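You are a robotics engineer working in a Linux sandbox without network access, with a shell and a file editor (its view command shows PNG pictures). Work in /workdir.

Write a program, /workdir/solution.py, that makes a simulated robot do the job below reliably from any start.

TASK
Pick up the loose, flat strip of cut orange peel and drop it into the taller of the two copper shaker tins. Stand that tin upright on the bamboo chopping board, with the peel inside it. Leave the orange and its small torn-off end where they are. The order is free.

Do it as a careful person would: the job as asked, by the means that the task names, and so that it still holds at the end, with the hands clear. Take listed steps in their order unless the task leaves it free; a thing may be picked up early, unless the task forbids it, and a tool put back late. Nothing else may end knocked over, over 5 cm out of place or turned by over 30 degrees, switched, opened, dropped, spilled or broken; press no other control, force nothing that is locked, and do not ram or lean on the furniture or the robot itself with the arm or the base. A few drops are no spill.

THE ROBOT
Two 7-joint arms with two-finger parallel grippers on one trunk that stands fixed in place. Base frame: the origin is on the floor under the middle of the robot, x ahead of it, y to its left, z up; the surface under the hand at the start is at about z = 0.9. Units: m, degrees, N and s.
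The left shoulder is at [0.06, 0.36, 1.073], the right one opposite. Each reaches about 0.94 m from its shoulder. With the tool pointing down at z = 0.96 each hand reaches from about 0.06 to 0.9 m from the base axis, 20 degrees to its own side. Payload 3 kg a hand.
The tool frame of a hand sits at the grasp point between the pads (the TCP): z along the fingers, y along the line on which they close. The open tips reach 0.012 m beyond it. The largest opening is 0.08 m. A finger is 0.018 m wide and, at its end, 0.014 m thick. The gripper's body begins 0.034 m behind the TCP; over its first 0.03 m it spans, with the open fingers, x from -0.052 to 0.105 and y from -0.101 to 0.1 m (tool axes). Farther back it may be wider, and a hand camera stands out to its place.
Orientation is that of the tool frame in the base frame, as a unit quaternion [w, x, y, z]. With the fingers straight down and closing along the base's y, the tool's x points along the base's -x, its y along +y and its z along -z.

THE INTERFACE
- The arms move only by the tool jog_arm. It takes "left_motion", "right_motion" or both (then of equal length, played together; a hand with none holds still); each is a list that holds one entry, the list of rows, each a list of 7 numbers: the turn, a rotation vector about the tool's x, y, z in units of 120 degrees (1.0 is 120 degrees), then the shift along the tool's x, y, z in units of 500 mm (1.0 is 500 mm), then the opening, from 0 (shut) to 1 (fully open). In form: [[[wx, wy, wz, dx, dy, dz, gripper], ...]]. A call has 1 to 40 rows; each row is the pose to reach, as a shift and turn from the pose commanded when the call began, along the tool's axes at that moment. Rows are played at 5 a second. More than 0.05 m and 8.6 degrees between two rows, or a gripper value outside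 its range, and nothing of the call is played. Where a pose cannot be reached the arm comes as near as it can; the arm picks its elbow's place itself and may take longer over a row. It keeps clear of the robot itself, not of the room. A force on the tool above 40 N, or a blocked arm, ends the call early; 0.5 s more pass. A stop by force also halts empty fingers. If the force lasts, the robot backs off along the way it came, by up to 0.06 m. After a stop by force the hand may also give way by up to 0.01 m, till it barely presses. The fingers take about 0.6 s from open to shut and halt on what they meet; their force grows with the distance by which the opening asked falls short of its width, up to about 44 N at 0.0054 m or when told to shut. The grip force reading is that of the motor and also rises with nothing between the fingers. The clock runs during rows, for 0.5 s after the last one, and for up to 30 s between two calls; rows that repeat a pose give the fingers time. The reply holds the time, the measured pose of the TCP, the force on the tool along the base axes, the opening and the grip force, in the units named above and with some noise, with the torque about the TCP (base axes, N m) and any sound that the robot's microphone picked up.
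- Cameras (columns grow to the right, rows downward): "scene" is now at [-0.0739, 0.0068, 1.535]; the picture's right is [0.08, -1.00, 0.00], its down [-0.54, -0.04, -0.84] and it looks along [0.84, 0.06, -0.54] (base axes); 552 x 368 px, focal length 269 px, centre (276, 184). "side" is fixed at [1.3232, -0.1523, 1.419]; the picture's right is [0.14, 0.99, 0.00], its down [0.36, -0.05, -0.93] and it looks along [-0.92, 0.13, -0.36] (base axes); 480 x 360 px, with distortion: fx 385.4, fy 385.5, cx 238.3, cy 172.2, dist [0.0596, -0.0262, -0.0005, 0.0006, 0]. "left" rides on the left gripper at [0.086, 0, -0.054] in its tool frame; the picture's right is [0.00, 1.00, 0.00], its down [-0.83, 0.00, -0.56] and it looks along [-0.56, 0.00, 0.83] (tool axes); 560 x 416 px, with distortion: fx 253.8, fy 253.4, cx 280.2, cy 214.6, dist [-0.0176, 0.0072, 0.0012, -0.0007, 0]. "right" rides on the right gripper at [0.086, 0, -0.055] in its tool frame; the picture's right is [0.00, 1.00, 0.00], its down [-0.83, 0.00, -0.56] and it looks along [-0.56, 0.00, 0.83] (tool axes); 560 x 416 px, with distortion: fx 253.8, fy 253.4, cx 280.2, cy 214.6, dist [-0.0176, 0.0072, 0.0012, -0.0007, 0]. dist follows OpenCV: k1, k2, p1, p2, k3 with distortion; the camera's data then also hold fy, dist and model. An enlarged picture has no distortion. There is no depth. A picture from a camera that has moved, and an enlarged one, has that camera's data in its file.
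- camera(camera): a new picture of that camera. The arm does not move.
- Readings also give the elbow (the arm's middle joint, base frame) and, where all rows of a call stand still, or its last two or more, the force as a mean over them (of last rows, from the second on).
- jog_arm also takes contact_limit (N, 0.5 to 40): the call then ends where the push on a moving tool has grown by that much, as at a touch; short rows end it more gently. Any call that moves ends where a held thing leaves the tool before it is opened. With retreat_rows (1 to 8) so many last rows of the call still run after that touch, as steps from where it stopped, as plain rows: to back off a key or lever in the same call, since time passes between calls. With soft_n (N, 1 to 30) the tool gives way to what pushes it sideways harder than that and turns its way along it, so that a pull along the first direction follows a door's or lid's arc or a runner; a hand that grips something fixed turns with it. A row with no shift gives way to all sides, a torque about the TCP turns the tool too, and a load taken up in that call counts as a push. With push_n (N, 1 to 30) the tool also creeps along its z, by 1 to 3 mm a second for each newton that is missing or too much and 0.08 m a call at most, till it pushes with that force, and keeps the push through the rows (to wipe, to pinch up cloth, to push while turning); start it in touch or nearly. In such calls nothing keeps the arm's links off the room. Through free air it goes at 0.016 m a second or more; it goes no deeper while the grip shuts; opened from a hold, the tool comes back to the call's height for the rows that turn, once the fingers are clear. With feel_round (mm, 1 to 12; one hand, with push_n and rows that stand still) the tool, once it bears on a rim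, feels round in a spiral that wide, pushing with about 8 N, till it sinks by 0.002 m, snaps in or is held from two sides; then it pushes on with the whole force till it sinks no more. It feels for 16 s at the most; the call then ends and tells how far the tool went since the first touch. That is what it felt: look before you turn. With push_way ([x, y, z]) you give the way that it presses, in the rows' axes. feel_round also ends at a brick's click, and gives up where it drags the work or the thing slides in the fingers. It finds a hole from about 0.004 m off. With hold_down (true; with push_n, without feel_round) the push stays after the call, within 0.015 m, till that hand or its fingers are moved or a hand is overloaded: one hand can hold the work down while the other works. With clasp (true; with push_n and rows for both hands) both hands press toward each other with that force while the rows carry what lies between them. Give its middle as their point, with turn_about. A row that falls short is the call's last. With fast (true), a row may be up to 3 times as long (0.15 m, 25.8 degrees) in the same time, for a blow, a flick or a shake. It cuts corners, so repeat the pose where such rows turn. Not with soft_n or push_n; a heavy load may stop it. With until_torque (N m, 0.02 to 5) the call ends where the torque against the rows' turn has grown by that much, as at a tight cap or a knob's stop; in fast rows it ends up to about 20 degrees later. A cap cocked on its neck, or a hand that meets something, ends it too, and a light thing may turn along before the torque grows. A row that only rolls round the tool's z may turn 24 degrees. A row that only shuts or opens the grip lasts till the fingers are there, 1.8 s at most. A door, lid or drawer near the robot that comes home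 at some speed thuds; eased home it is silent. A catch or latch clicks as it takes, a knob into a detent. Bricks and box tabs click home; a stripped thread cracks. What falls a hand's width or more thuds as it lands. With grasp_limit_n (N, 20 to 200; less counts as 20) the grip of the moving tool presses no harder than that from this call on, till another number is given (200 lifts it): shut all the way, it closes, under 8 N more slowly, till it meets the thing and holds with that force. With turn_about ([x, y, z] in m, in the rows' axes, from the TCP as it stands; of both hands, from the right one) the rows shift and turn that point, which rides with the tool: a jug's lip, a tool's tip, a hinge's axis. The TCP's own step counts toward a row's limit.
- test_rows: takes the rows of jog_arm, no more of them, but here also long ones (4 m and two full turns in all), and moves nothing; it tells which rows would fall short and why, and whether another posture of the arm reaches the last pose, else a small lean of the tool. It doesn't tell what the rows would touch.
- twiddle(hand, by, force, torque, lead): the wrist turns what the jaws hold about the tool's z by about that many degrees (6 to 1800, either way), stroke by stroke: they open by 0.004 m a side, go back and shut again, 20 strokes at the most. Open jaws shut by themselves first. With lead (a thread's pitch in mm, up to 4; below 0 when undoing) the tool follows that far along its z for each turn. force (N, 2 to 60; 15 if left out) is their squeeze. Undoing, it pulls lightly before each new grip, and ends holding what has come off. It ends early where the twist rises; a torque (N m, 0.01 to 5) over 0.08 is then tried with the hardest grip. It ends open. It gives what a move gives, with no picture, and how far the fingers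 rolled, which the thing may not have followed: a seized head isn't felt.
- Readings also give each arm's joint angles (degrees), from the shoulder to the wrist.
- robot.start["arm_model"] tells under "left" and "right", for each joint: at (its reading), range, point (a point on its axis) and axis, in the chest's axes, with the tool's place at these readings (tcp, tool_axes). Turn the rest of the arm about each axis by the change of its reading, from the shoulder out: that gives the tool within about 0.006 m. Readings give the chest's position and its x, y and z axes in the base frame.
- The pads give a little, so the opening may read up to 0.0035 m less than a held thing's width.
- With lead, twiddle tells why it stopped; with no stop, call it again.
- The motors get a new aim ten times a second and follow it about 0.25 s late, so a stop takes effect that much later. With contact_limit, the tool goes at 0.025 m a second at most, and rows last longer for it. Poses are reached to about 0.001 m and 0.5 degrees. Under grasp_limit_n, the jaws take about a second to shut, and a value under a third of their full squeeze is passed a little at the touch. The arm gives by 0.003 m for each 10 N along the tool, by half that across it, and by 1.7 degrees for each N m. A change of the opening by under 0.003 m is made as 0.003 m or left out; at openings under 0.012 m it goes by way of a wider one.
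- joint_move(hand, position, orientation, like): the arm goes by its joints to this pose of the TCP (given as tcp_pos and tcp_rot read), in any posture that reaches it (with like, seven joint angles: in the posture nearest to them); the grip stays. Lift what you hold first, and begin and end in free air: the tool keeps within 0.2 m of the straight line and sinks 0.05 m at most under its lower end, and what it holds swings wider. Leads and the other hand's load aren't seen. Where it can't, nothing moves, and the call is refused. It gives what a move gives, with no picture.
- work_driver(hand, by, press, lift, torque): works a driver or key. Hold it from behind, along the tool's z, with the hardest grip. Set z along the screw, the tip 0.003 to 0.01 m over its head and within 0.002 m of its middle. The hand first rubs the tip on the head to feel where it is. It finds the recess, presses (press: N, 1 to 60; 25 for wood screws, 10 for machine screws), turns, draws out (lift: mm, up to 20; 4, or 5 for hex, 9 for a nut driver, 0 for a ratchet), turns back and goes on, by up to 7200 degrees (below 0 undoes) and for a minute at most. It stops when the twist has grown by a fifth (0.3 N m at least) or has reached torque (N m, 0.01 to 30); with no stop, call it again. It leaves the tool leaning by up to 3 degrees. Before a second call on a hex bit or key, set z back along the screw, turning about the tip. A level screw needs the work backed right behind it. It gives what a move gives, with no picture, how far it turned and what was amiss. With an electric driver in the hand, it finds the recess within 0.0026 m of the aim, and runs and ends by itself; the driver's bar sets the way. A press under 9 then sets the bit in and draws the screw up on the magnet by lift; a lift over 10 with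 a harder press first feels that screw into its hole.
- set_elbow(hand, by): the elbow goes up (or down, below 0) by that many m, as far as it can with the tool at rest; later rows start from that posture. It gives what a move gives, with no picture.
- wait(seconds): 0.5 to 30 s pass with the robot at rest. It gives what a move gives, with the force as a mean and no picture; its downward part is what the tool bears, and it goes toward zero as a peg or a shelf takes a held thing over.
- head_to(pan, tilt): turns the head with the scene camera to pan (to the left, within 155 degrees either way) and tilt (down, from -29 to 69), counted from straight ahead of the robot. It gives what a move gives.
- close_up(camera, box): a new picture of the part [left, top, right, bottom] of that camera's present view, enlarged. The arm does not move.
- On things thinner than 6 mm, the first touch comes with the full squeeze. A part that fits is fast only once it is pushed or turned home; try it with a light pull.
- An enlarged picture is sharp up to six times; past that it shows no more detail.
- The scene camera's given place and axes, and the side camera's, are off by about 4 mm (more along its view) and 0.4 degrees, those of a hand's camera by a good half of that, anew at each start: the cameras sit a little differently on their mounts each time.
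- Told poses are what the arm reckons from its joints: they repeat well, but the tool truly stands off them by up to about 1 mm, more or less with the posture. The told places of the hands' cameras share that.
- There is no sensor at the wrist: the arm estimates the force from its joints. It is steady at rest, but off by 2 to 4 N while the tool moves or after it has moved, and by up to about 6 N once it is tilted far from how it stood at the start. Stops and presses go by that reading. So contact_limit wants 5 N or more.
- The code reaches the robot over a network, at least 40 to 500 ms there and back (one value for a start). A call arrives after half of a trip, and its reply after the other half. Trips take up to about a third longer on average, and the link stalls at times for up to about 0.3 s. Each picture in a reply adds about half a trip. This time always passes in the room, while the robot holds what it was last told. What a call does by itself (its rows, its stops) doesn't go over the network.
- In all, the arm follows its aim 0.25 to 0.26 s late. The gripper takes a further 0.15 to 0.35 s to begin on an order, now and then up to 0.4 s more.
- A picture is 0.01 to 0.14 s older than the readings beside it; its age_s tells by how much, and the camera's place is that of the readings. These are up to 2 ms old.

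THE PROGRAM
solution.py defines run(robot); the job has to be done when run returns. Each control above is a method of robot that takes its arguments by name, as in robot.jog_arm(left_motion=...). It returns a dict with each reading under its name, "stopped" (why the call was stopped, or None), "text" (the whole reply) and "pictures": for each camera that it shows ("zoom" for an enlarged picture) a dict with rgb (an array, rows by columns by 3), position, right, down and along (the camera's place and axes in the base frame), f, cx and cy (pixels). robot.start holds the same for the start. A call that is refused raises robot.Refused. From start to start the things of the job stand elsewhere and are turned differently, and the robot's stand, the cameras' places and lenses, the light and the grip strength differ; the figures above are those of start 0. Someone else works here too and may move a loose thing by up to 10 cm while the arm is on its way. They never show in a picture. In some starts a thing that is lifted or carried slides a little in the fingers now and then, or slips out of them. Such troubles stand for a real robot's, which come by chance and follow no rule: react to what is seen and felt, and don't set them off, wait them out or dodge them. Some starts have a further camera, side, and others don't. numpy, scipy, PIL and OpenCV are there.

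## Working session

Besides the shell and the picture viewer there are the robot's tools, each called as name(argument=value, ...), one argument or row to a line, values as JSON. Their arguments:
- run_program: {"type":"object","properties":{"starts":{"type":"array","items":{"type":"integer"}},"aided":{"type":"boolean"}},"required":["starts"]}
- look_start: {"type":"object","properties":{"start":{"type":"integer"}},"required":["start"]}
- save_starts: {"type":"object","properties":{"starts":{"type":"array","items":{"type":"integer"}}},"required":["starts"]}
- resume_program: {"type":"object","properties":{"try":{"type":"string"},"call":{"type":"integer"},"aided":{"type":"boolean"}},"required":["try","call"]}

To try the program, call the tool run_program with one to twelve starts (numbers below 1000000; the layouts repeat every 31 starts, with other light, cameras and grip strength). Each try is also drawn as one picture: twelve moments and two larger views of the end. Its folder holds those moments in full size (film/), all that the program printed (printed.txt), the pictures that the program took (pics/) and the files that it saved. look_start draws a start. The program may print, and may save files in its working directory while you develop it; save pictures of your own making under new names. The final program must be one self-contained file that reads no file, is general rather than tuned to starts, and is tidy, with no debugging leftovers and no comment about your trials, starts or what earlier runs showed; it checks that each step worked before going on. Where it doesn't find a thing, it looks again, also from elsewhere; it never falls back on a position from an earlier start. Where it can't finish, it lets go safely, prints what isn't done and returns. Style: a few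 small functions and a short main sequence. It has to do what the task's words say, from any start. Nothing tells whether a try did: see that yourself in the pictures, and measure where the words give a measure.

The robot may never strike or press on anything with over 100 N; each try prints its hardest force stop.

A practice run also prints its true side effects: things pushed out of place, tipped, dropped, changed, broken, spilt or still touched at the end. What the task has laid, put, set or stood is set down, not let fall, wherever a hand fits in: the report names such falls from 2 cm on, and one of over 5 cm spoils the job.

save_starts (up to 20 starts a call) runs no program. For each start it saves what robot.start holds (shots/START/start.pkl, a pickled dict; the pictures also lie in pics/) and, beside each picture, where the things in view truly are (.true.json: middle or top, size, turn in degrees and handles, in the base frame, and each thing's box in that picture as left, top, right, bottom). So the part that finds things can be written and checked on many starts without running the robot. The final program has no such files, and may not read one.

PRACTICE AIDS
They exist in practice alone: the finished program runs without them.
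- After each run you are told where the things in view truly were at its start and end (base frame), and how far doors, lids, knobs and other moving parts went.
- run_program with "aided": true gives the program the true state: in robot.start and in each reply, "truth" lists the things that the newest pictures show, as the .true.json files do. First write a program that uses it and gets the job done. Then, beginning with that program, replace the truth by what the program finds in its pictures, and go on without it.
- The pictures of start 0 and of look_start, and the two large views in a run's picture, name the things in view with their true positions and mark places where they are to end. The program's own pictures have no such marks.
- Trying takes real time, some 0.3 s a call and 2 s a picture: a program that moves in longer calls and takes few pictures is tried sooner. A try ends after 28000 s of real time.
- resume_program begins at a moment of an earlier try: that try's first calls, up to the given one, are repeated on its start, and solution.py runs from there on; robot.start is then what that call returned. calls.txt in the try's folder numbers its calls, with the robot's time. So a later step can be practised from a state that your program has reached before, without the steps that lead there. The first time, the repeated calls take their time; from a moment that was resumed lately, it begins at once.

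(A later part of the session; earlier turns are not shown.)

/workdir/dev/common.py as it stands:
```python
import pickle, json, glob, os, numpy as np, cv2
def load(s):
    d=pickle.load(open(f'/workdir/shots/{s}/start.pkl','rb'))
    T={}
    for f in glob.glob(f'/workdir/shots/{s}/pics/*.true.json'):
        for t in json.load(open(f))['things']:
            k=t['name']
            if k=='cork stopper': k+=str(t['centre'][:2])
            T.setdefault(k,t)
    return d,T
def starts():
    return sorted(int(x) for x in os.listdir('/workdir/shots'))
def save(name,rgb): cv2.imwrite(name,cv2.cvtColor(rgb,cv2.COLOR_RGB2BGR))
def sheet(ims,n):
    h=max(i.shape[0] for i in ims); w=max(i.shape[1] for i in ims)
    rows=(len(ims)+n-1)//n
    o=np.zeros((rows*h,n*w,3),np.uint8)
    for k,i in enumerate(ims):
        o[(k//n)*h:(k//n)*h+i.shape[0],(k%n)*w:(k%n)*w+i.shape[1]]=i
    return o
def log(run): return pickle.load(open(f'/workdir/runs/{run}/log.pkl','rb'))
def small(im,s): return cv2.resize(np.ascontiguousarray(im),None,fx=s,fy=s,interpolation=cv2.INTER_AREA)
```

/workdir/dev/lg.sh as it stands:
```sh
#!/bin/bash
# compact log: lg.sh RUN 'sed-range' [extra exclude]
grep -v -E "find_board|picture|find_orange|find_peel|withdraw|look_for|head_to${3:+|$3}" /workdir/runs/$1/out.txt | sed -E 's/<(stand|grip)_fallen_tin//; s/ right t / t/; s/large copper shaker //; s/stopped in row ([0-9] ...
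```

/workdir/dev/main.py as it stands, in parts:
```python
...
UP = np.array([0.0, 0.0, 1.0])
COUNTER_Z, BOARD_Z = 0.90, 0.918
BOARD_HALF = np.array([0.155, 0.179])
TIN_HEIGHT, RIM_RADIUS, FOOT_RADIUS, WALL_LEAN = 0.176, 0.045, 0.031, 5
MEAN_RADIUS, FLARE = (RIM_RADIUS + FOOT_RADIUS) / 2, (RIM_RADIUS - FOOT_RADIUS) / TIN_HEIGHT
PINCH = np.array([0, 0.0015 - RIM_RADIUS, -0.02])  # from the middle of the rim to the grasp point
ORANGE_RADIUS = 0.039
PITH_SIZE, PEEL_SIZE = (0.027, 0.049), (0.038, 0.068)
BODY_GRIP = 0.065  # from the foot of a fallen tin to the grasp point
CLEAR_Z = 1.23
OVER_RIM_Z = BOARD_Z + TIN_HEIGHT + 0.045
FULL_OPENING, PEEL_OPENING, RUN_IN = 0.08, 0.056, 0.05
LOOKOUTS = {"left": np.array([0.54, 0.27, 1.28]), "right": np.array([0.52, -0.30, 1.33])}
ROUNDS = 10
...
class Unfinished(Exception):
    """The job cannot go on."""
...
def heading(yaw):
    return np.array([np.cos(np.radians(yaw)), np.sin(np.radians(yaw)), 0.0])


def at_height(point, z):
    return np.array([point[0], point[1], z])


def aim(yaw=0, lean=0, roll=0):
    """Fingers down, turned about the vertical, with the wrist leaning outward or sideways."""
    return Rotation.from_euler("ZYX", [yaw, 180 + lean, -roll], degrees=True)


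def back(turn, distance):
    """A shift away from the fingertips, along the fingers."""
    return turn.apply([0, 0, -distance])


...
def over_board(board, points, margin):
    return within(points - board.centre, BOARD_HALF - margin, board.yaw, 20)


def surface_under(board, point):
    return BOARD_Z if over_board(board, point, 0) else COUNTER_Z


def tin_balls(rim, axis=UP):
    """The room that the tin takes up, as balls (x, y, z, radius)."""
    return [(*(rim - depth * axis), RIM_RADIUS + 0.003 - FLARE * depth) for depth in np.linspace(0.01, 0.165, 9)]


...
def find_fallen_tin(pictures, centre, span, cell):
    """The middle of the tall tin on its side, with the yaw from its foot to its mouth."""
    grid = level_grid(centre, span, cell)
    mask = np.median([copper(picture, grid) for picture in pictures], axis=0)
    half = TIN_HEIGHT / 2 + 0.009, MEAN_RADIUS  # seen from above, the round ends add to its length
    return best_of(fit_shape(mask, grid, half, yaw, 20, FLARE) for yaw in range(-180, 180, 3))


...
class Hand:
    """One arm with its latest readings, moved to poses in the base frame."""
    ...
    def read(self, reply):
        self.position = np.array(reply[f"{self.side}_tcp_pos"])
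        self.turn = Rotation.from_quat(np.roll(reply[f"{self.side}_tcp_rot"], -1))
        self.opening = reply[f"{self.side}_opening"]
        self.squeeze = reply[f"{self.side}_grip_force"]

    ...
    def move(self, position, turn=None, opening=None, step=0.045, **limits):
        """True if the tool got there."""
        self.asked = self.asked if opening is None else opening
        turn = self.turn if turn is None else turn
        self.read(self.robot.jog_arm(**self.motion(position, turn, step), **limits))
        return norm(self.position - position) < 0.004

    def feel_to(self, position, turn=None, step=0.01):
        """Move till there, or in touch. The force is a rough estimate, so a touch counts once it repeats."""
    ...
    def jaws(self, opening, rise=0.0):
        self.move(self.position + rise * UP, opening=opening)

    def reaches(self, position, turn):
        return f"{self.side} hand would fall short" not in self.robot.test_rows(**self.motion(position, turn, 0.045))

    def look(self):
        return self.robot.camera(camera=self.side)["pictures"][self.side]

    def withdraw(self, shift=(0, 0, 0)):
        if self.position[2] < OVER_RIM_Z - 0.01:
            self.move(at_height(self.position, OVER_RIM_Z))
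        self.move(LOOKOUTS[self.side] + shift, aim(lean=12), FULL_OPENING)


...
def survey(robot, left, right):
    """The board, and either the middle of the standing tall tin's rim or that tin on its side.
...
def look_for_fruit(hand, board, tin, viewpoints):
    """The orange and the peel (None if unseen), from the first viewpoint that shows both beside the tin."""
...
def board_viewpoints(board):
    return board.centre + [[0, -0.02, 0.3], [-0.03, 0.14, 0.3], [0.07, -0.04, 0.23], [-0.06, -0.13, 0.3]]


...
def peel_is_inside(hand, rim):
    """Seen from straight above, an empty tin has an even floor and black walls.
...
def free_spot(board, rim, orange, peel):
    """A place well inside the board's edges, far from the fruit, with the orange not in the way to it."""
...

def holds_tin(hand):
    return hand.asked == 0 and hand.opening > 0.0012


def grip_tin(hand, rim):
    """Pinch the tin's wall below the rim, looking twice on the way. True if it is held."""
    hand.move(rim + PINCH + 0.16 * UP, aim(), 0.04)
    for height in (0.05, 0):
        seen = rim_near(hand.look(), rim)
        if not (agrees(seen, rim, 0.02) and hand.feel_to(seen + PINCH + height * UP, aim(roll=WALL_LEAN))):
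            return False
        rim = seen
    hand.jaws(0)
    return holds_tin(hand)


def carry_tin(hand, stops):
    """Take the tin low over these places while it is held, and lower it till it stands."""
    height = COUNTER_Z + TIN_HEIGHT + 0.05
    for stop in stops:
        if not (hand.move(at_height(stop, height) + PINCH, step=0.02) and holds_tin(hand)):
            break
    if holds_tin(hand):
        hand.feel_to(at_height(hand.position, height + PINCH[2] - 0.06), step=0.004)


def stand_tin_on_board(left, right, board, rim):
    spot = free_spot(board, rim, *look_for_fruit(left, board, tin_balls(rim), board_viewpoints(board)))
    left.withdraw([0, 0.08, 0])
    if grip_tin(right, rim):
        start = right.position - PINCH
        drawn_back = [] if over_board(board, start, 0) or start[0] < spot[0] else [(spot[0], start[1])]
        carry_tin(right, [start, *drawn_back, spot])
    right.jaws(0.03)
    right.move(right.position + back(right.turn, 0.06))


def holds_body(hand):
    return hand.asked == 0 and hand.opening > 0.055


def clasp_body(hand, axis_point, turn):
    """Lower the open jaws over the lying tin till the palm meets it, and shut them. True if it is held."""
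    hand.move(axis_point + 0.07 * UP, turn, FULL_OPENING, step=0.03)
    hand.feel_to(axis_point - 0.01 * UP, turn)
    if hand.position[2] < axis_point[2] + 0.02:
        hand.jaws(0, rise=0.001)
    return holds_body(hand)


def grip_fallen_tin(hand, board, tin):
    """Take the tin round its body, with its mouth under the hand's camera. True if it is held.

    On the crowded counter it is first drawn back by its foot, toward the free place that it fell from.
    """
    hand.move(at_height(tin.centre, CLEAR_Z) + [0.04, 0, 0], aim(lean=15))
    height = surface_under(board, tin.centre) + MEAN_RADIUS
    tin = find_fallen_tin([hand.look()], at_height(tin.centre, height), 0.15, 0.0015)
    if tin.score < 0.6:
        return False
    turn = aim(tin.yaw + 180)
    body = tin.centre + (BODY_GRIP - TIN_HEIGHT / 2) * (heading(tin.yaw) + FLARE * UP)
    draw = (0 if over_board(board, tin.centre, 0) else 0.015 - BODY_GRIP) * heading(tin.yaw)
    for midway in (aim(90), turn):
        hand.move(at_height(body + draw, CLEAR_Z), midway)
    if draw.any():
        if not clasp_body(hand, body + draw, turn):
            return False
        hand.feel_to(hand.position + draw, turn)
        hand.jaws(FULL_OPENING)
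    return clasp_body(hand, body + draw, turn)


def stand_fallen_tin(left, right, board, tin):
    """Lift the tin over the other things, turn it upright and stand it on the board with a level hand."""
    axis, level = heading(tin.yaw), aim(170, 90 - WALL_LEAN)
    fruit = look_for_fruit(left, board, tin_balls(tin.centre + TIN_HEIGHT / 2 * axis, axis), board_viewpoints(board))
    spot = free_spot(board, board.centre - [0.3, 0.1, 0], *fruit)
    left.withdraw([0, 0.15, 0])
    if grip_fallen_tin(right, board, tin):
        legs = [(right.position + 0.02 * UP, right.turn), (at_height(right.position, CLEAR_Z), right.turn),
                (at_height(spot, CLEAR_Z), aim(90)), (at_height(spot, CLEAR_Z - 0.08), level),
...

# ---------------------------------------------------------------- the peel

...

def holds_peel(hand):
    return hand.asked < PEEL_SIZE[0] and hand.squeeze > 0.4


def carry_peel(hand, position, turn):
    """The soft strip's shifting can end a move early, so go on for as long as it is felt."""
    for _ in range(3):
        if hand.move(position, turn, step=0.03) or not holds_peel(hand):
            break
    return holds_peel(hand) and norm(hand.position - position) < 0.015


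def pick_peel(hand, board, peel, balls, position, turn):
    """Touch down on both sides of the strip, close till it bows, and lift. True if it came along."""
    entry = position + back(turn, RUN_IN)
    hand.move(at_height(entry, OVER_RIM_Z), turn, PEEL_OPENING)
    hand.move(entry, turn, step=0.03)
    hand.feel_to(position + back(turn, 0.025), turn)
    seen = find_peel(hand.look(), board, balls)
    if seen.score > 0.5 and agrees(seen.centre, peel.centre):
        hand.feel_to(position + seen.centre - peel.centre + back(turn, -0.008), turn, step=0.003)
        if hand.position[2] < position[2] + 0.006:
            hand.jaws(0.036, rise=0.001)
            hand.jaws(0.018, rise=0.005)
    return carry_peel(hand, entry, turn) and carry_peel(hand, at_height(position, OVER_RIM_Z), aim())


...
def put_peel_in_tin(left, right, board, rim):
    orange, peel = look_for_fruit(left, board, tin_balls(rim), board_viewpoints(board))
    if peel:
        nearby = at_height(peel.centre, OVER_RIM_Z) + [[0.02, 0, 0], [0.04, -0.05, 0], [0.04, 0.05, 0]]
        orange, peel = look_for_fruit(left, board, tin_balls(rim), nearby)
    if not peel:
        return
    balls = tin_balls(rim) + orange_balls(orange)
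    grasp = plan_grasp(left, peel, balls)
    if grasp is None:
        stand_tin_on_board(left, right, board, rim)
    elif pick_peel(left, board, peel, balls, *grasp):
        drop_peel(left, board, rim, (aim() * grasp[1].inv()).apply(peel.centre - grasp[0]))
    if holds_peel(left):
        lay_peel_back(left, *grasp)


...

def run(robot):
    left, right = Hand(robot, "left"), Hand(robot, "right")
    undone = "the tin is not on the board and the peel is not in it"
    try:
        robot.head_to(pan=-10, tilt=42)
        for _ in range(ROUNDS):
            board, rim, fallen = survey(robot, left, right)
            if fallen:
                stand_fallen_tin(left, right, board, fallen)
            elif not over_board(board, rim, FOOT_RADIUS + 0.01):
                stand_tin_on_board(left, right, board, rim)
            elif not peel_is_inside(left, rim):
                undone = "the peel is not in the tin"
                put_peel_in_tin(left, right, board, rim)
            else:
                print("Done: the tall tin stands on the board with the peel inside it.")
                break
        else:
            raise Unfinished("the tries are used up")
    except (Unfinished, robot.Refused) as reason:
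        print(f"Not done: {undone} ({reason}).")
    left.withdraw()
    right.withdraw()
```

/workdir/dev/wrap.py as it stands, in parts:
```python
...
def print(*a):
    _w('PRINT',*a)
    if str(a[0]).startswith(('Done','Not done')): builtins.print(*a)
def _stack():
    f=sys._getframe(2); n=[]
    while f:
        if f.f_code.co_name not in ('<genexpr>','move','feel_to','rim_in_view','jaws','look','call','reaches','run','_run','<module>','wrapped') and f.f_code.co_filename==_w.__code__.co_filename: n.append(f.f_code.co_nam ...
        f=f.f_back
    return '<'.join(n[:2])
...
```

```bash
cd /workdir; ls runs | tr '\n' ' '; echo; for s in 32 37 38 40; do echo == $s; grep TRUTH runs/018_start$s/out.txt | head -8; done; cd dev; python -c "
from common import *
for s in starts():
    d,T=load(s)
    g=lambda k:[np.round(v['centre'][:2],3).tolist() for n,v in T.items() if k in n]
    print(s,'tin',g('large'),'bit',g('bitters'),'mug',g('mug'),'board',g('board'),'end',g('end'))
print(list(T))
"
```

```text
003_start0 004_start0 005_start0 006_start0 007_start1 007_start10 007_start2 007_start3 007_start4 007_start5 007_start6 007_start7 007_start8 007_start9 008_start10 008_start3 009_start10 009_start3 010_start3 011_start3 012_start3 013_start2 014_start10 014_start11 014_start12 014_start13 014_start14 014_start15 014_start16 014_start17 014_start18 014_start19 014_start20 014_start3 015_start16 016_start16 016_start19 017_start21 017_start22 017_start23 017_start24 017_start25 017_start26 017_start27 017_start28 018_start29 018_start30 018_start31 018_start32 018_start33 018_start34 018_start35 018_start36 018_start37 018_start38 018_start39 018_start40 019_start37 020_start37 021_start40 022_start37 023_start38 024_start32 025_start40 026_start32 027_start32 028_start32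 029_start1 029_start2 029_start3 029_start4 029_start5 029_start6 029_start7 029_start8 
== 32
      TRUTH large copper shaker tin [0.482, -0.128, 0.988] -> [0.495, -0.274, 0.938] 85
      TRUTH gilt rocks glass [0.485, -0.4, 0.946] -> [0.496, -0.406, 0.946] 0
      TRUTH large copper shaker tin [0.495, -0.274, 0.938] -> [0.498, -0.274, 0.938] 85
      TRUTH large copper shaker tin [0.498, -0.274, 0.938] -> [0.507, -0.273, 0.938] 85
== 37
      TRUTH large copper shaker tin [0.562, -0.21, 0.988] -> [0.499, -0.346, 0.938] 85
== 38
      TRUTH large copper shaker tin [0.477, -0.2, 0.988] -> [0.63, -0.21, 0.938] 85
== 40
      TRUTH large copper shaker tin [0.529, -0.212, 0.988] -> [0.53, -0.218, 0.988] 0
      TRUTH large copper shaker tin [0.53, -0.218, 0.988] -> [0.531, -0.219, 1.01] 2
      TRUTH large copper shaker tin [0.531, -0.219, 1.01] -> [0.552, 0.01, 0.956] 85
      TRUTH torn orange end [0.582, -0.067, 0.917] -> [0.599, -0.057, 0.918] 3Traceback (most recent call last):
  File "<string>", line 6, in <module>
    print(s,'tin',g('large'),'bit',g('bitters'),'mug',g('mug'),'board',g('board'),'end',g('end'))
                                                                       ~^^^^^^^^^
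  File "<string>", line 5, in <lambda>
    g=lambda k:[np.round(v['centre'][:2],3).tolist() for n,v in T.items() if k in n]
                         ~^^^^^^^^^^
KeyError: 'centre'
```

View /workdir/start0/pics/000_scene.png

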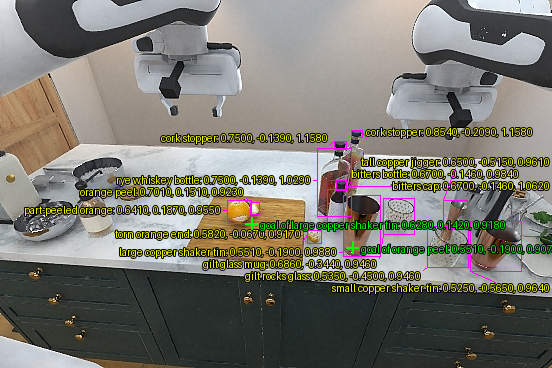

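```bash
cd /workdir; ls runs/023_start38 runs/024_start32; for r in 022_start37 023_start38 024_start32 026_start32 027_start32 028_start32; do echo "== $r"; W=120 dev/lg.sh $r 1,200p 'find_|free_spot|peel|grip_tin|carry_tin|stand_tin|PRINT|grip_fallen' | awk '/clasp_body/{c=$0; next} {if(c!=""){print c; c=""}; print}' | sed -E 's/ F \[[^]]*\]//; s/\[[-0-9., ]{30,}\]?//' | head -24; done
```

```text
runs/023_start38:
calls.txt
film
film.png
log.pkl
out.txt
pics
printed.txt
solution.py

runs/024_start32:
calls.txt
film
film.png
log.pkl
out.txt
pics
printed.txt
solution.py
== 022_start37
 TRUTH tin [0.499, -0.346, 0.938] -> [0.504, -0.349, 0.937] 85
 TRUTH tin [0.503, -0.348, 0.937] -> [0.501, -0.348, 0.937] 85
 TRUTH tin [0.501, -0.348, 0.937] -> [0.519, -0.307, 0.937] 85
 TRUTH tin [0.519, -0.307, 0.937] -> [0.523, -0.308, 0.938] 85
 TRUTH tin [0.523, -0.308, 0.938] -> [0.519, -0.306, 0.937] 85
 TRUTH tin [0.518, -0.306, 0.937] -> [0.518, -0.307, 1.266] 86
24 stand_fallen_tin t71.6 [0.5334, -0.2718, 1.2693] o 0.0706 28.5 
 TRUTH tin [0.518, -0.307, 1.266] -> [0.527, -0.034, 1.268] 86
25 stand_fallen_tin t76.5 [0.5413, 0.0011, 1.2706] o 0.0706 28.0 
 TRUTH tin [0.527, -0.034, 1.268] -> [0.549, 0.002, 1.267] 3
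26 swing_to t80.5 [0.5415, 0.0009, 1.2296] o 0.0706 28.1 
 TRUTH tin [0.549, 0.002, 1.267] -> [0.55, 0.001, 1.046] 3
27 stand_fallen_tin t84.6 [0.5424, 0.0005, 1.0082] o 0.0706 28.4 
 TRUTH tin [0.55, 0.001, 1.046] -> [0.549, 0.002, 1.009] 1
28 stand_fallen_tin t88.3 [0.5428, 0.0013, 0.9699] o 0.0703 27.5 
 TRUTH tin [0.549, 0.002, 1.009] -> [0.548, 0.001, 1.007] 0
29 stand_fallen_tin t89.8 [0.5427, 0.0008, 0.9675] o 0.0702 27.4 
30 stand_fallen_tin t91.0 [0.5426, 0.0011, 0.9671] o 0.0701 27.2 
31 stand_fallen_tin t92.7 [0.5426, 0.0012, 0.9674] o 0.08 0.0 
32 stand_fallen_tin t94.6 [0.4722, 0.0008, 0.9738] o 0.08 0.1 
33 stand_fallen_tin t97.2 [0.4727, 0.0021, 1.2703] o 0.08 0.0 
34 swing_to t100.2 [0.5199, -0.2999, 1.3298] o 0.08 0.3  
46 test_rows <genexpr><plan_grasp ['left hand would fall short']
47 test_rows <genexpr><plan_grasp []
== 023_start38
 TRUTH tin [0.63, -0.21, 0.938] -> [0.63, -0.207, 0.937] 85
 TRUTH tin [0.63, -0.207, 0.937] -> [0.631, -0.21, 0.937] 85
 TRUTH tin [0.631, -0.21, 0.937] -> [0.587, -0.21, 0.937] 85
 TRUTH tin [0.587, -0.209, 0.937] -> [0.578, -0.221, 0.937] 85
25 stand_fallen_tin t73.3 [0.5536, -0.2106, 1.03] o 0.0115 0.1 
26 stand_fallen_tin t81.5 [0.4981, 0.0969, 1.2699] o 0.0 22.8 
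27 swing_to t85.6 [0.4979, 0.0973, 1.2295] o 0.0 22.7  
28 stand_fallen_tin t89.6 [0.4975, 0.0972, 1.0085] o 0.0 22.6 
29 stand_fallen_tin t93.5 [0.4982, 0.0973, 0.9662] o 0.0 22.2 
30 stand_fallen_tin t94.8 [0.4981, 0.0973, 0.9662] o 0.0 22.0 
31 stand_fallen_tin t96.7 [0.4978, 0.0974, 0.9667] o 0.0794 0.0 
32 stand_fallen_tin t98.6 [0.4287, 0.0974, 0.9721] o 0.0794 0.0 
33 stand_fallen_tin t101.3 [0.4294, 0.0974, 1.2706] o 0.0794 0.1 
34 swing_to t104.0 [0.5205, -0.2997, 1.33] o 0.0794 0.0  
 TRUTH tin [0.579, -0.221, 0.937] -> [0.535, -0.222, 0.937] 85
 TRUTH tin [0.535, -0.222, 0.937] -> [0.535, -0.221, 1.268] 86
58 stand_fallen_tin t155.7 [0.5014, -0.2236, 1.2706] o 0.071 31.8 
 TRUTH tin [0.535, -0.221, 1.268] -> [0.533, 0.099, 1.266] 86
59 stand_fallen_tin t162.2 [0.4985, 0.0969, 1.2691] o 0.071 31.4 
 TRUTH tin [0.533, 0.099, 1.266] -> [0.529, 0.095, 1.016] 8
60 swing_to t167.4 [0.4981, 0.0971, 1.2305] o 0.0211 0.1 
 TRUTH tin [0.529, 0.095, 1.016] -> [0.542, 0.095, 1.007] 0
61 stand_fallen_tin t170.6 [0.4996, 0.0968, 1.1038] o 0.0 23.4 
62 stand_fallen_tin t172.2 [0.4996, 0.0968, 1.1039] o 0.0 23.4 
== 024_start32
 TRUTH tin [0.507, -0.273, 0.938] -> [0.504, -0.274, 0.938] 85
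 TRUTH tin [0.504, -0.274, 0.938] -> [0.506, -0.274, 0.938] 85
 TRUTH tin [0.506, -0.274, 0.938] -> [0.502, -0.229, 0.938] 85
 TRUTH tin [0.503, -0.229, 0.938] -> [0.501, -0.23, 1.268] 86
24 stand_fallen_tin t69.7 [0.4981, -0.1922, 1.2698] o 0.0706 42.1 
 TRUTH tin [0.501, -0.23, 1.268] -> [0.503, 0.058, 1.266] 88
25 stand_fallen_tin t74.8 [0.4993, 0.0969, 1.2698] o 0.0702 40.6 
 TRUTH tin [0.503, 0.058, 1.266] -> [0.097, 0.168, 0.083] 85
== 026_start32
== 027_start32
== 028_start32grep: /workdir/runs/026_start32/out.txt: No such file or directory
grep: /workdir/runs/027_start32/out.txt: No such file or directory
grep: /workdir/runs/028_start32/out.txt: No such file or directory
```

```bash
cd /workdir; cp dev/main.py dev/main_v3.py; python - <<'EOF'
p='dev/main.py'; s=open(p).read()
def rep(a,b,n=1):
    global s
    assert s.count(a)>=1,(a,s.count(a))
    if n: assert s.count(a)==n,(a,s.count(a))
    s=s.replace(a,b)
rep("PINCH = np.array([0, 0.0015 - RIM_RADIUS, -0.02])","PINCH = np.array([0, 0.002 - RIM_RADIUS, -0.026])")
rep("""BODY_GRIP = 0.065  # from the foot of a fallen tin to the grasp point
""","""FOOT_GRIP, BODY_GRIP = 0.015, 0.065  # from the foot of a fallen tin to the grasp points
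""")
rep("""    def reaches(self, position, turn):""","""    def holds(self):
        return self.asked < 0.02 and self.opening > 0.0012 and self.squeeze > 0.4

    def carry(self, position, turn=None, step=0.03):
        \"\"\"A load's shifting can end a move early, so go on for as long as it is felt. True if it arrived.\"\"\"
        for _ in range(3):
            if not self.holds() or self.move(position, turn, step=step):
                break
        return self.holds() and norm(self.position - position) < 0.015

    def let_go(self, opening=FULL_OPENING):
        \"\"\"Lower whatever is held till it rests on something, and open.\"\"\"
        if self.holds():
            self.feel_to(at_height(self.position, max(self.position[2] - 0.4, COUNTER_Z)), step=0.003)
        self.jaws(opening)

    def reaches(self, position, turn):""".replace("max(self.position[2] - 0.4, COUNTER_Z)","COUNTER_Z"))
rep('''def holds_tin(hand):
    return hand.asked == 0 and hand.opening > 0.0012


''','')
rep("    return holds_tin(hand)\n","    return hand.holds()\n")
a=s.index("def carry_tin"); b=s.index("def stand_tin_on_board")
s=s[:a]+s[b:]
rep("""        carry_tin(right, [start, *drawn_back, spot])
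    right.jaws(0.03)
""","""        for stop in (start, *drawn_back, spot):
            if not right.carry(at_height(stop, CARRY_RIM_Z) + PINCH, step=0.02):
                break
    right.let_go(0.03)
""")
rep("""CLEAR_Z = 1.23
OVER_RIM_Z = BOARD_Z + TIN_HEIGHT + 0.045
""","""CARRY_RIM_Z = COUNTER_Z + TIN_HEIGHT + 0.075
OVER_RIM_Z = BOARD_Z + TIN_HEIGHT + 0.045
CLEAR_Z = 1.23
""")
rep('''def holds_body(hand):
    return hand.asked == 0 and hand.opening > 0.055


''','')
a=s.index("def clasp_body"); b=s.index("# ---------------------------------------------------------------- the peel")
s=s[:a]+'''def clasp_body(hand, axis_point, turn):
    """Lower the open jaws over the lying tin till the palm meets it, and shut them. True if it is held."""
    hand.move(at_height(hand.position, axis_point[2] + 0.06), turn, FULL_OPENING, step=0.03)
    hand.feel_to(axis_point + 0.06 * UP, turn)
    hand.feel_to(axis_point - 0.01 * UP, turn, step=0.003)
    if hand.position[2] < axis_point[2] + 0.015:
        hand.jaws(0, rise=0.001)
    return hand.holds() and hand.opening > 1.8 * FOOT_RADIUS


def grip_fallen_tin(hand, board, tin):
    """Take the tin round its body, with its mouth under the hand's camera. True if it is held.

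    On the crowded counter it is first drawn back by its foot, toward the free place that it fell from.
    """
    hand.move(at_height(tin.centre, CLEAR_Z) + [0.04, 0, 0], aim(lean=15))
    height = surface_under(board, tin.centre) + MEAN_RADIUS
    tin = find_fallen_tin([hand.look()], at_height(tin.centre, height), 0.15, 0.0015)
    if tin.score < 0.6:
        return False
    turn, axis = aim(tin.yaw + 180), heading(tin.yaw) + FLARE * UP
    foot, body = (tin.centre + (grip - TIN_HEIGHT / 2) * axis for grip in (FOOT_GRIP, BODY_GRIP))
    for midway in (aim(90), turn):
        hand.move(at_height(foot, CLEAR_Z), midway)
    if not over_board(board, tin.centre, 0) and clasp_body(hand, foot, turn):
        start = hand.position
        hand.feel_to(start + at_height(foot - body, 0), turn)
        body = body + hand.position - start
    hand.jaws(FULL_OPENING)
    return clasp_body(hand, body, turn)


def stand_fallen_tin(left, right, board, tin):
    """Lift the tin over the other things, turn it upright and stand it on the board with a level hand."""
    axis, level = heading(tin.yaw), aim(170, 90 - WALL_LEAN)
    fruit = look_for_fruit(left, board, tin_balls(tin.centre + TIN_HEIGHT / 2 * axis, axis), board_viewpoints(board))
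    spot = free_spot(board, board.centre - [0.3, 0.1, 0], *fruit)
    left.withdraw([0, 0.15, 0])
    if grip_fallen_tin(right, board, tin):
        for stop in ((right.position + 0.02 * UP, right.turn), (at_height(right.position, CLEAR_Z), right.turn),
                     (at_height(spot, CLEAR_Z), aim(90)), (at_height(spot, CLEAR_Z - 0.08), level),
                     (spot + (BODY_GRIP + 0.03) * UP, level)):
            if not right.carry(*stop):
                break
    right.let_go()
    right.move(right.position + back(right.turn, 0.07), step=0.02)
    right.move(at_height(right.position, CLEAR_Z))
    right.move(right.position, aim(90))


'''+s[b:]
a=s.index("def holds_peel"); b=s.index("def pick_peel")
s=s[:a]+s[b:]
s=s.replace("carry_peel(hand, ","hand.carry(").replace("holds_peel(left)","left.holds()")
rep('''    try:
        robot.head_to(pan=-10, tilt=42)
        for _ in range(ROUNDS):
            board, rim, fallen = survey(robot, left, right)
''','''    try:
        robot.head_to(pan=-10, tilt=42)
        for _ in range(ROUNDS):
            board, rim, fallen = survey(robot, left, right)
''')
open(p,'w').write(s)
EOF
grep -n "holds_\|carry_" dev/main.py; sed -i "s/('<genexpr>','move','feel_to'/('<genexpr>','move','carry','feel_to'/" dev/wrap.py; cat dev/main.py dev/wrap.py > solution.py; python -m pyflakes dev/main.py; sed -n '/^def pick_peel/,/^def put_peel/p' dev/main.py
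```

```text
def pick_peel(hand, board, peel, balls, position, turn):
    """Touch down on both sides of the strip, close till it bows, and lift. True if it came along."""
    entry = position + back(turn, RUN_IN)
    hand.move(at_height(entry, OVER_RIM_Z), turn, PEEL_OPENING)
    hand.move(entry, turn, step=0.03)
    hand.feel_to(position + back(turn, 0.025), turn)
    seen = find_peel(hand.look(), board, balls)
    if seen.score > 0.5 and agrees(seen.centre, peel.centre):
        hand.feel_to(position + seen.centre - peel.centre + back(turn, -0.008), turn, step=0.003)
        if hand.position[2] < position[2] + 0.006:
            hand.jaws(0.036, rise=0.001)
            hand.jaws(0.018, rise=0.005)
    return hand.carry(entry, turn) and hand.carry(at_height(position, OVER_RIM_Z), aim())


def drop_peel(hand, board, rim, offset):
    """Bring the strip over the tin and into its mouth, seeing each time that the tin is there, and open."""
    for _ in range(3):
        if not hand.carry(at_height(rim - offset, OVER_RIM_Z), aim()):
            return
        seen = rim_near(hand.look(), rim)
        if agrees(seen, rim):
            hand.feel_to(at_height(seen - offset, rim[2]), aim())
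            if agrees(rim_near(hand.look(), seen), seen):
                hand.jaws(0.045)
                return
            hand.carry(at_height(hand.position, OVER_RIM_Z), aim())
        elif seen is not None and over_board(board, seen, 0):
            rim = seen


def lay_peel_back(hand, position, turn):
    entry = position + back(turn, RUN_IN)
    for stop in (at_height(entry, OVER_RIM_Z), entry):
        hand.carry(stop, turn)
    hand.feel_to(position + 0.01 * UP, turn)
    hand.jaws(PEEL_OPENING)
    hand.move(entry, turn)
def put_peel_in_tin(left, right, board, rim):
python3.13: No module named pyflakes
```

```bash
cd /workdir; python - <<'EOF'
p='dev/main.py'; s=open(p).read()
def rep(a,b,n=1):
    global s
    assert s.count(a)==n,(a,s.count(a))
    s=s.replace(a,b)
rep("if not self.holds() or self.move(position, turn, step=step):","if self.move(position, turn, step=step) or not self.holds():")
rep("""        if self.holds():
            self.feel_to(at_height(self.position, COUNTER_Z), step=0.003)
""","""        hanging = self.holds()
        while hanging:
            hanging = self.feel_to(self.position - 0.08 * UP, step=0.003) and self.holds()
""")
a=s.index("def run(robot)")
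s=s[:a]+'''def run(robot):
    left, right = Hand(robot, "left"), Hand(robot, "right")
    undone = BOTH_STEPS = "the tin is not seen on the board, nor the peel in it"
    try:
        robot.head_to(pan=-10, tilt=42)
        for _ in range(ROUNDS):
            undone = BOTH_STEPS
            board, rim, fallen = survey(robot, left, right)
            if fallen:
                stand_fallen_tin(left, right, board, fallen)
            elif not over_board(board, rim, FOOT_RADIUS + 0.01):
                stand_tin_on_board(left, right, board, rim)
            elif not peel_is_inside(left, rim):
                undone = "the peel is not seen in the tin"
                put_peel_in_tin(left, right, board, rim)
            else:
                print("Done: the tall tin stands on the board with the peel inside it.")
                break
        else:
            raise Unfinished("the tries are used up")
    except (Unfinished, robot.Refused) as reason:
        print(f"Not done: {undone} ({reason}).")
    for hand in (left, right):
        if hand.holds():
            hand.let_go()
        hand.withdraw()
'''
open(p,'w').write(s)
EOF
cat dev/main.py dev/wrap.py > solution.py; python -c "import ast;ast.parse(open('solution.py').read())"
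```

```text
(no output)
```

run_program(
  starts=[32,37,38,40,20,41,42,43],
  aided=true,
)

```text
start 32: the program ran to its end; ended at 98 s after 60 calls; force stops 0; side effects: none; picture: runs/030_start32/film.png
truly, at the start (base frame, m): orange peel middle [0.651, 0.201, 0.923]; large copper shaker tin middle [0.482, -0.128, 0.988], turned 29.0 degrees; chopping board top [0.578, 0.192, 0.918], turned 88.0 degrees; cork stopper middle [0.7, -0.089, 1.158], turned 129.0 degrees; bitters cap middle [0.62, -0.096, 1.062], turned 112.0 degrees; half-lifted orange peel middle [0.618, 0.213, 0.968], turned 90.0 degrees; part-peeled orange middle [0.591, 0.237, 0.955], turned 90.0 degrees; cork stopper middle [0.804, -0.159, 1.158], turned 142.0 degrees; bamboo chopping board middle [0.578, 0.192, 0.909], turned 88.0 degrees; bitters bottle middle [0.62, -0.096, 0.984], turned 112.0 degrees; rye whiskey bottle middle [0.7, -0.089, 1.029], turned 129.0 degrees; gilt glass mug middle [0.636, -0.294, 0.946], turned 18.0 degrees
truly, at the end (base frame, m): orange peel middle [0.511, 0.095, 0.936]; large copper shaker tin middle [0.509, 0.09, 1.007], turned 27.0 degrees; chopping board top [0.578, 0.192, 0.918], turned 88.0 degrees; cork stopper middle [0.7, -0.089, 1.158], turned 129.0 degrees; half-lifted orange peel middle [0.618, 0.213, 0.968], turned 90.0 degrees; part-peeled orange middle [0.591, 0.237, 0.955], turned 90.0 degrees; bitters cap middle [0.62, -0.096, 1.062], turned 112.0 degrees; cork stopper middle [0.804, -0.159, 1.158], turned 142.0 degrees; bamboo chopping board middle [0.578, 0.192, 0.909], turned 88.0 degrees; tall copper jigger middle [0.6, -0.465, 0.961], turned 90.0 degrees; gilt glass mug middle [0.636, -0.294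, 0.946], turned 18.0 degrees; gilt rocks glass middle [0.485, -0.4, 0.946], turned 110.0 degrees; small copper shaker tin middle [0.475, -0.515, 0.964], turned 90.0 degrees; bitters bottle middle [0.62, -0.096, 0.984], turned 112.0 degrees; rye whiskey bottle middle [0.7, -0.089, 1.029], turned 129.0 degrees; black muddler middle [0.59, -0.575, 1.004], turned 90.0 degrees
truly, parts that move: syrup pump slides from 0 (shut) to 13 (open) mm: -0 at the start, -0 to -0 on the way, -0 at the end
Done: the tall tin stands on the board with the peel inside it.

start 37: the program ran to its end; ended at 103 s after 62 calls; force stops 0; side effects: none; picture: runs/030_start37/film.png
truly, at the start (base frame, m): orange peel middle [0.701, 0.101, 0.923]; large copper shaker tin middle [0.562, -0.21, 0.988], turned -95.0 degrees; chopping board top [0.628, 0.092, 0.918], turned 88.0 degrees; cork stopper middle [0.75, -0.189, 1.158], turned 129.0 degrees; bitters cap middle [0.67, -0.196, 1.062], turned 112.0 degrees; cork stopper middle [0.854, -0.259, 1.158], turned 142.0 degrees; bitters bottle middle [0.67, -0.196, 0.984], turned 112.0 degrees; rye whiskey bottle middle [0.75, -0.189, 1.029], turned 129.0 degrees; gilt glass mug middle [0.686, -0.394, 0.946], turned 18.0 degrees; wheat whiskey bottle middle [0.854, -0.259, 1.029], turned 142.0 degrees; torn orange end middle [0.582, -0.117, 0.917], turned 90.0 degrees; gilt rocks glass middle [0.535, -0.5, 0.946], turned 110.0 degrees; tall copper jigger middle [0.65, -0.565, 0.961], turned 90.0 degrees; part-peeled orange middle [0.641, 0.137, 0.955], turned 90.0 degrees; half-lifted orange peel middle [0.668, 0.113, 0.968], turned 90.0 degrees
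truly, at the end (base frame, m): orange peel middle [0.549, -0.003, 0.935]; large copper shaker tin middle [0.55, -0.006, 1.007], turned -98.0 degrees; chopping board top [0.628, 0.092, 0.918], turned 88.0 degrees; cork stopper middle [0.75, -0.189, 1.158], turned 129.0 degrees; bitters cap middle [0.67, -0.196, 1.062], turned 112.0 degrees; part-peeled orange middle [0.641, 0.137, 0.955], turned 90.0 degrees; half-lifted orange peel middle [0.668, 0.113, 0.968], turned 90.0 degrees; cork stopper middle [0.854, -0.259, 1.158], turned 142.0 degrees; syrup pump middle [0.588, 0.6, 1.08], slid to -0.0 (shut 0.0, open 0.013); bitters bottle middle [0.67, -0.196, 0.984], turned 112.0 degrees; bamboo chopping board middle [0.628, 0.092, 0.909], turned 88.0 degrees; rye whiskey bottle middle [0.75, -0.189, 1.029], turned 129.0 degrees; gilt glass mug middle [0.686, -0.394, 0.946], turned 18.0 degrees; gilt rocks glass middle [0.535, -0.5, 0.946], turned 110.0 degrees
truly, parts that move: syrup pump slides from 0 (shut) to 13 (open) mm: -0 at the start, -0 to -0 on the way, -0 at the end
Done: the tall tin stands on the board with the peel inside it.

start 38: the program ran to its end; ended at 98 s after 60 calls; force stops 0; side effects: none; picture: runs/030_start38/film.png
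truly, at the start (base frame, m): orange peel middle [0.651, 0.201, 0.923]; large copper shaker tin middle [0.477, -0.2, 0.988], turned -166.0 degrees; chopping board top [0.578, 0.192, 0.918], turned 88.0 degrees; cork stopper middle [0.7, -0.089, 1.158], turned 129.0 degrees; bitters cap middle [0.62, -0.096, 1.062], turned 112.0 degrees; half-lifted orange peel middle [0.618, 0.213, 0.968], turned 90.0 degrees; part-peeled orange middle [0.591, 0.237, 0.955], turned 90.0 degrees; cork stopper middle [0.804, -0.159, 1.158], turned 142.0 degrees; bamboo chopping board middle [0.578, 0.192, 0.909], turned 88.0 degrees
truly, at the end (base frame, m): orange peel middle [0.512, 0.095, 0.936]; large copper shaker tin middle [0.509, 0.09, 1.007], turned -169.0 degrees; chopping board top [0.578, 0.192, 0.918], turned 88.0 degrees; cork stopper middle [0.7, -0.089, 1.158], turned 129.0 degrees; half-lifted orange peel middle [0.618, 0.213, 0.968], turned 90.0 degrees; part-peeled orange middle [0.591, 0.237, 0.955], turned 90.0 degrees; bitters cap middle [0.62, -0.096, 1.062], turned 112.0 degrees; cork stopper middle [0.804, -0.159, 1.158], turned 142.0 degrees; bamboo chopping board middle [0.578, 0.192, 0.909], turned 88.0 degrees; tall copper jigger middle [0.6, -0.465, 0.961], turned 90.0 degrees; gilt glass mug middle [0.636, -0.294, 0.946], turned 18.0 degrees; gilt rocks glass middle [0.485, -0.4, 0.946], turned 110.0 degrees; small copper shaker tin middle [0.475, -0.515, 0.964], turned 90.0 degrees; bitters bottle middle [0.62, -0.096, 0.984], turned 112.0 degrees; rye whiskey bottle middle [0.7, -0.089, 1.029], turned 129.0 degrees; black muddler middle [0.59, -0.575, 1.004], turned 90.0 degrees
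Done: the tall tin stands on the board with the peel inside it.

start 40: the program ran to its end; ended at 95 s after 60 calls; force stops 0; side effects: none; picture: runs/030_start40/film.png
truly, at the start (base frame, m): orange peel middle [0.701, 0.151, 0.923]; large copper shaker tin middle [0.529, -0.212, 0.988], turned 85.0 degrees; chopping board top [0.628, 0.142, 0.918], turned 88.0 degrees; cork stopper middle [0.75, -0.139, 1.158], turned 129.0 degrees; bitters cap middle [0.67, -0.146, 1.062], turned 112.0 degrees; half-lifted orange peel middle [0.668, 0.163, 0.968], turned 90.0 degrees; part-peeled orange middle [0.641, 0.187, 0.955], turned 90.0 degrees
truly, at the end (base frame, m): orange peel middle [0.551, 0.039, 0.936]; large copper shaker tin middle [0.554, 0.039, 1.007], turned 84.0 degrees; chopping board top [0.628, 0.142, 0.918], turned 88.0 degrees; cork stopper middle [0.75, -0.139, 1.158], turned 129.0 degrees; bitters cap middle [0.67, -0.146, 1.062], turned 112.0 degrees; part-peeled orange middle [0.641, 0.187, 0.955], turned 90.0 degrees; half-lifted orange peel middle [0.668, 0.163, 0.968], turned 90.0 degrees; cork stopper middle [0.854, -0.209, 1.158], turned 142.0 degrees; bamboo chopping board middle [0.628, 0.142, 0.909], turned 88.0 degrees; bitters bottle middle [0.67, -0.146, 0.984], turned 112.0 degrees; gilt rocks glass middle [0.535, -0.45, 0.946], turned 110.0 degrees; gilt glass mug middle [0.686, -0.344, 0.946], turned 18.0 degrees; syrup pump middle [0.588, 0.65, 1.08], slid to -0.0 (shut 0.0, open 0.013); rye whiskey bottle middle [0.75, -0.139, 1.029], turned 129.0 degrees; tall copper jigger middle [0.65, -0.515, 0.961], turned 90.0 degrees
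truly, parts that move: syrup pump slides from 0 (shut) to 13 (open) mm: -0 at the start, -0 to -0 on the way, -0 at the end
Done: the tall tin stands on the board with the peel inside it.

start 20: the program ran to its end; ended at 54 s after 32 calls; force stops 0; side effects: tin large tipped; picture: runs/030_start20/film.png
truly, at the start (base frame, m): orange peel middle [0.651, 0.102, 0.923]; large copper shaker tin middle [0.473, -0.22, 0.988], turned -122.0 degrees; chopping board top [0.578, 0.093, 0.918], turned 88.0 degrees; cork stopper middle [0.7, -0.189, 1.158], turned 129.0 degrees; bitters cap middle [0.62, -0.195, 1.062], turned 112.0 degrees; cork stopper middle [0.804, -0.258, 1.158], turned 142.0 degrees; bitters bottle middle [0.62, -0.195, 0.984], turned 112.0 degrees; rye whiskey bottle middle [0.7, -0.189, 1.029], turned 129.0 degrees; half-lifted orange peel middle [0.618, 0.113, 0.968], turned 90.0 degrees; part-peeled orange middle [0.591, 0.138, 0.955], turned 90.0 degrees; torn orange end middle [0.532, -0.117, 0.917], turned 90.0 degrees; gilt glass mug middle [0.637, -0.394, 0.946], turned 18.0 degrees; bamboo chopping board middle [0.578, 0.093, 0.909], turned 88.0 degrees
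truly, at the end (base frame, m): orange peel middle [0.651, 0.102, 0.923]; large copper shaker tin middle [0.457, -0.606, 0.038], turned 179.0 degrees; chopping board top [0.578, 0.093, 0.918], turned 88.0 degrees; cork stopper middle [0.7, -0.189, 1.158], turned 129.0 degrees; bitters cap middle [0.62, -0.195, 1.062], turned 112.0 degrees; cork stopper middle [0.804, -0.258, 1.158], turned 142.0 degrees; part-peeled orange middle [0.591, 0.138, 0.955], turned 90.0 degrees; half-lifted orange peel middle [0.618, 0.113, 0.968], turned 90.0 degrees; syrup pump middle [0.538, 0.6, 1.08], slid to -0.0 (shut 0.0, open 0.013); bitters bottle middle [0.62, -0.195, 0.984], turned 112.0 degrees; rye whiskey bottle middle [0.7, -0.189, 1.029], turned 129.0 degrees; bamboo chopping board middle [0.578, 0.093, 0.909], turned 88.0 degrees; gilt glass mug middle [0.637, -0.395, 0.946], turned 19.0 degrees; wheat whiskey bottle middle [0.804, -0.258, 1.029], turned 142.0 degrees; gilt rocks glass middle [0.485, -0.5, 0.946], turned 110.0 degrees
truly, parts that move: syrup pump slides from 0 (shut) to 13 (open) mm: -0 at the start, -0 to -0 on the way, -0 at the end
Not done: the tin is not seen on the board, nor the peel in it (the tall tin was not found).

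start 41: the program ran to its end; ended at 92 s after 60 calls; force stops 0; side effects: none; picture: runs/030_start41/film.png
truly, at the start (base frame, m): orange peel middle [0.701, 0.201, 0.923]; large copper shaker tin middle [0.524, -0.142, 0.988], turned 116.0 degrees; chopping board top [0.628, 0.192, 0.918], turned 88.0 degrees; cork stopper middle [0.75, -0.089, 1.158], turned 129.0 degrees; bitters cap middle [0.67, -0.096, 1.062], turned 112.0 degrees; cork stopper middle [0.854, -0.159, 1.158], turned 142.0 degrees; bitters bottle middle [0.67, -0.096, 0.984], turned 112.0 degrees; rye whiskey bottle middle [0.75, -0.089, 1.029], turned 129.0 degrees
truly, at the end (base frame, m): orange peel middle [0.542, 0.094, 0.935]; large copper shaker tin middle [0.545, 0.093, 1.007], turned 112.0 degrees; chopping board top [0.628, 0.192, 0.918], turned 88.0 degrees; part-peeled orange middle [0.641, 0.237, 0.955], turned 90.0 degrees; half-lifted orange peel middle [0.668, 0.213, 0.968], turned 90.0 degrees; cork stopper middle [0.75, -0.089, 1.158], turned 129.0 degrees; bitters cap middle [0.67, -0.096, 1.062], turned 112.0 degrees; bamboo chopping board middle [0.628, 0.192, 0.909], turned 88.0 degrees; cork stopper middle [0.854, -0.159, 1.158], turned 142.0 degrees; gilt rocks glass middle [0.535, -0.4, 0.946], turned 110.0 degrees; tall copper jigger middle [0.65, -0.465, 0.961], turned 90.0 degrees; small copper shaker tin middle [0.525, -0.515, 0.964], turned 90.0 degrees; gilt glass mug middle [0.686, -0.294, 0.946], turned 18.0 degrees; bitters bottle middle [0.67, -0.096, 0.984], turned 112.0 degrees
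Done: the tall tin stands on the board with the peel inside it.

start 42: the program ran to its end; ended at 105 s after 61 calls; force stops 0; side effects: none; picture: runs/030_start42/film.png
truly, at the start (base frame, m): orange peel middle [0.651, 0.102, 0.923]; large copper shaker tin middle [0.505, -0.219, 0.988], turned -130.0 degrees; chopping board top [0.578, 0.093, 0.918], turned 88.0 degrees; cork stopper middle [0.7, -0.189, 1.158], turned 129.0 degrees; bitters cap middle [0.62, -0.195, 1.062], turned 112.0 degrees; cork stopper middle [0.804, -0.258, 1.158], turned 142.0 degrees; rye whiskey bottle middle [0.7, -0.189, 1.029], turned 129.0 degrees; bitters bottle middle [0.62, -0.195, 0.984], turned 112.0 degrees; wheat whiskey bottle middle [0.804, -0.258, 1.029], turned 142.0 degrees; gilt glass mug middle [0.637, -0.394, 0.946], turned 18.0 degrees
truly, at the end (base frame, m): orange peel middle [0.507, -0.006, 0.936]; large copper shaker tin middle [0.504, -0.01, 1.007], turned -131.0 degrees; chopping board top [0.578, 0.093, 0.918], turned 88.0 degrees; cork stopper middle [0.7, -0.189, 1.158], turned 129.0 degrees; bitters cap middle [0.62, -0.195, 1.062], turned 112.0 degrees; cork stopper middle [0.804, -0.258, 1.158], turned 142.0 degrees; part-peeled orange middle [0.591, 0.138, 0.955], turned 90.0 degrees; half-lifted orange peel middle [0.618, 0.113, 0.968], turned 90.0 degrees; syrup pump middle [0.538, 0.6, 1.08], slid to -0.0 (shut 0.0, open 0.013); bitters bottle middle [0.62, -0.195, 0.984], turned 112.0 degrees; rye whiskey bottle middle [0.7, -0.189, 1.029], turned 129.0 degrees; bamboo chopping board middle [0.578, 0.093, 0.909], turned 88.0 degrees; gilt glass mug middle [0.637, -0.394, 0.946], turned 18.0 degrees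; wheat whiskey bottle middle [0.804, -0.258, 1.029], turned 142.0 degrees; gilt rocks glass middle [0.485, -0.5, 0.946], turned 110.0 degrees
truly, parts that move: syrup pump slides from 0 (shut) to 13 (open) mm: -0 at the start, -0 to -0 on the way, -0 at the end
Done: the tall tin stands on the board with the peel inside it.

start 43: the program ran to its end; ended at 108 s after 60 calls; force stops 0; side effects: none; picture: runs/030_start43/film.png
truly, at the start (base frame, m): orange peel middle [0.651, 0.151, 0.923]; large copper shaker tin middle [0.503, -0.157, 0.988], turned -86.0 degrees; chopping board top [0.578, 0.142, 0.918], turned 88.0 degrees; cork stopper middle [0.7, -0.139, 1.158], turned 129.0 degrees; cork stopper middle [0.804, -0.209, 1.158], turned 142.0 degrees; bitters cap middle [0.62, -0.146, 1.062], turned 112.0 degrees; rye whiskey bottle middle [0.7, -0.139, 1.029], turned 129.0 degrees; gilt glass mug middle [0.636, -0.344, 0.946], turned 18.0 degrees; half-lifted orange peel middle [0.618, 0.163, 0.968], turned 90.0 degrees; wheat whiskey bottle middle [0.804, -0.209, 1.029], turned 142.0 degrees; part-peeled orange middle [0.591, 0.187, 0.955], turned 90.0 degrees; bitters bottle middle [0.62, -0.146, 0.984], turned 112.0 degrees; tall copper jigger middle [0.6, -0.515, 0.961], turned 90.0 degrees; bamboo chopping board middle [0.578, 0.142, 0.909], turned 88.0 degrees; gilt rocks glass middle [0.485, -0.45, 0.946], turned 110.0 degrees; black muddler middle [0.59, -0.625, 1.004], turned 90.0 degrees
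truly, at the end (base frame, m): orange peel middle [0.504, 0.034, 0.937]; large copper shaker tin middle [0.502, 0.039, 1.007], turned -87.0 degrees; chopping board top [0.578, 0.142, 0.918], turned 88.0 degrees; cork stopper middle [0.7, -0.139, 1.158], turned 129.0 degrees; bitters cap middle [0.62, -0.146, 1.062], turned 112.0 degrees; part-peeled orange middle [0.591, 0.187, 0.955], turned 90.0 degrees; half-lifted orange peel middle [0.618, 0.163, 0.968], turned 90.0 degrees; cork stopper middle [0.804, -0.209, 1.158], turned 142.0 degrees; bamboo chopping board middle [0.578, 0.142, 0.909], turned 88.0 degrees; bitters bottle middle [0.62, -0.146, 0.984], turned 112.0 degrees; rye whiskey bottle middle [0.7, -0.139, 1.029], turned 129.0 degrees; gilt glass mug middle [0.636, -0.344, 0.946], turned 18.0 degrees; gilt rocks glass middle [0.485, -0.45, 0.946], turned 110.0 degrees; tall copper jigger middle [0.6, -0.515, 0.961], turned 90.0 degrees
truly, parts that move: syrup pump slides from 0 (shut) to 13 (open) mm: -0 at the start, -0 to -0 on the way, -0 at the end
Done: the tall tin stands on the board with the peel inside it.
```

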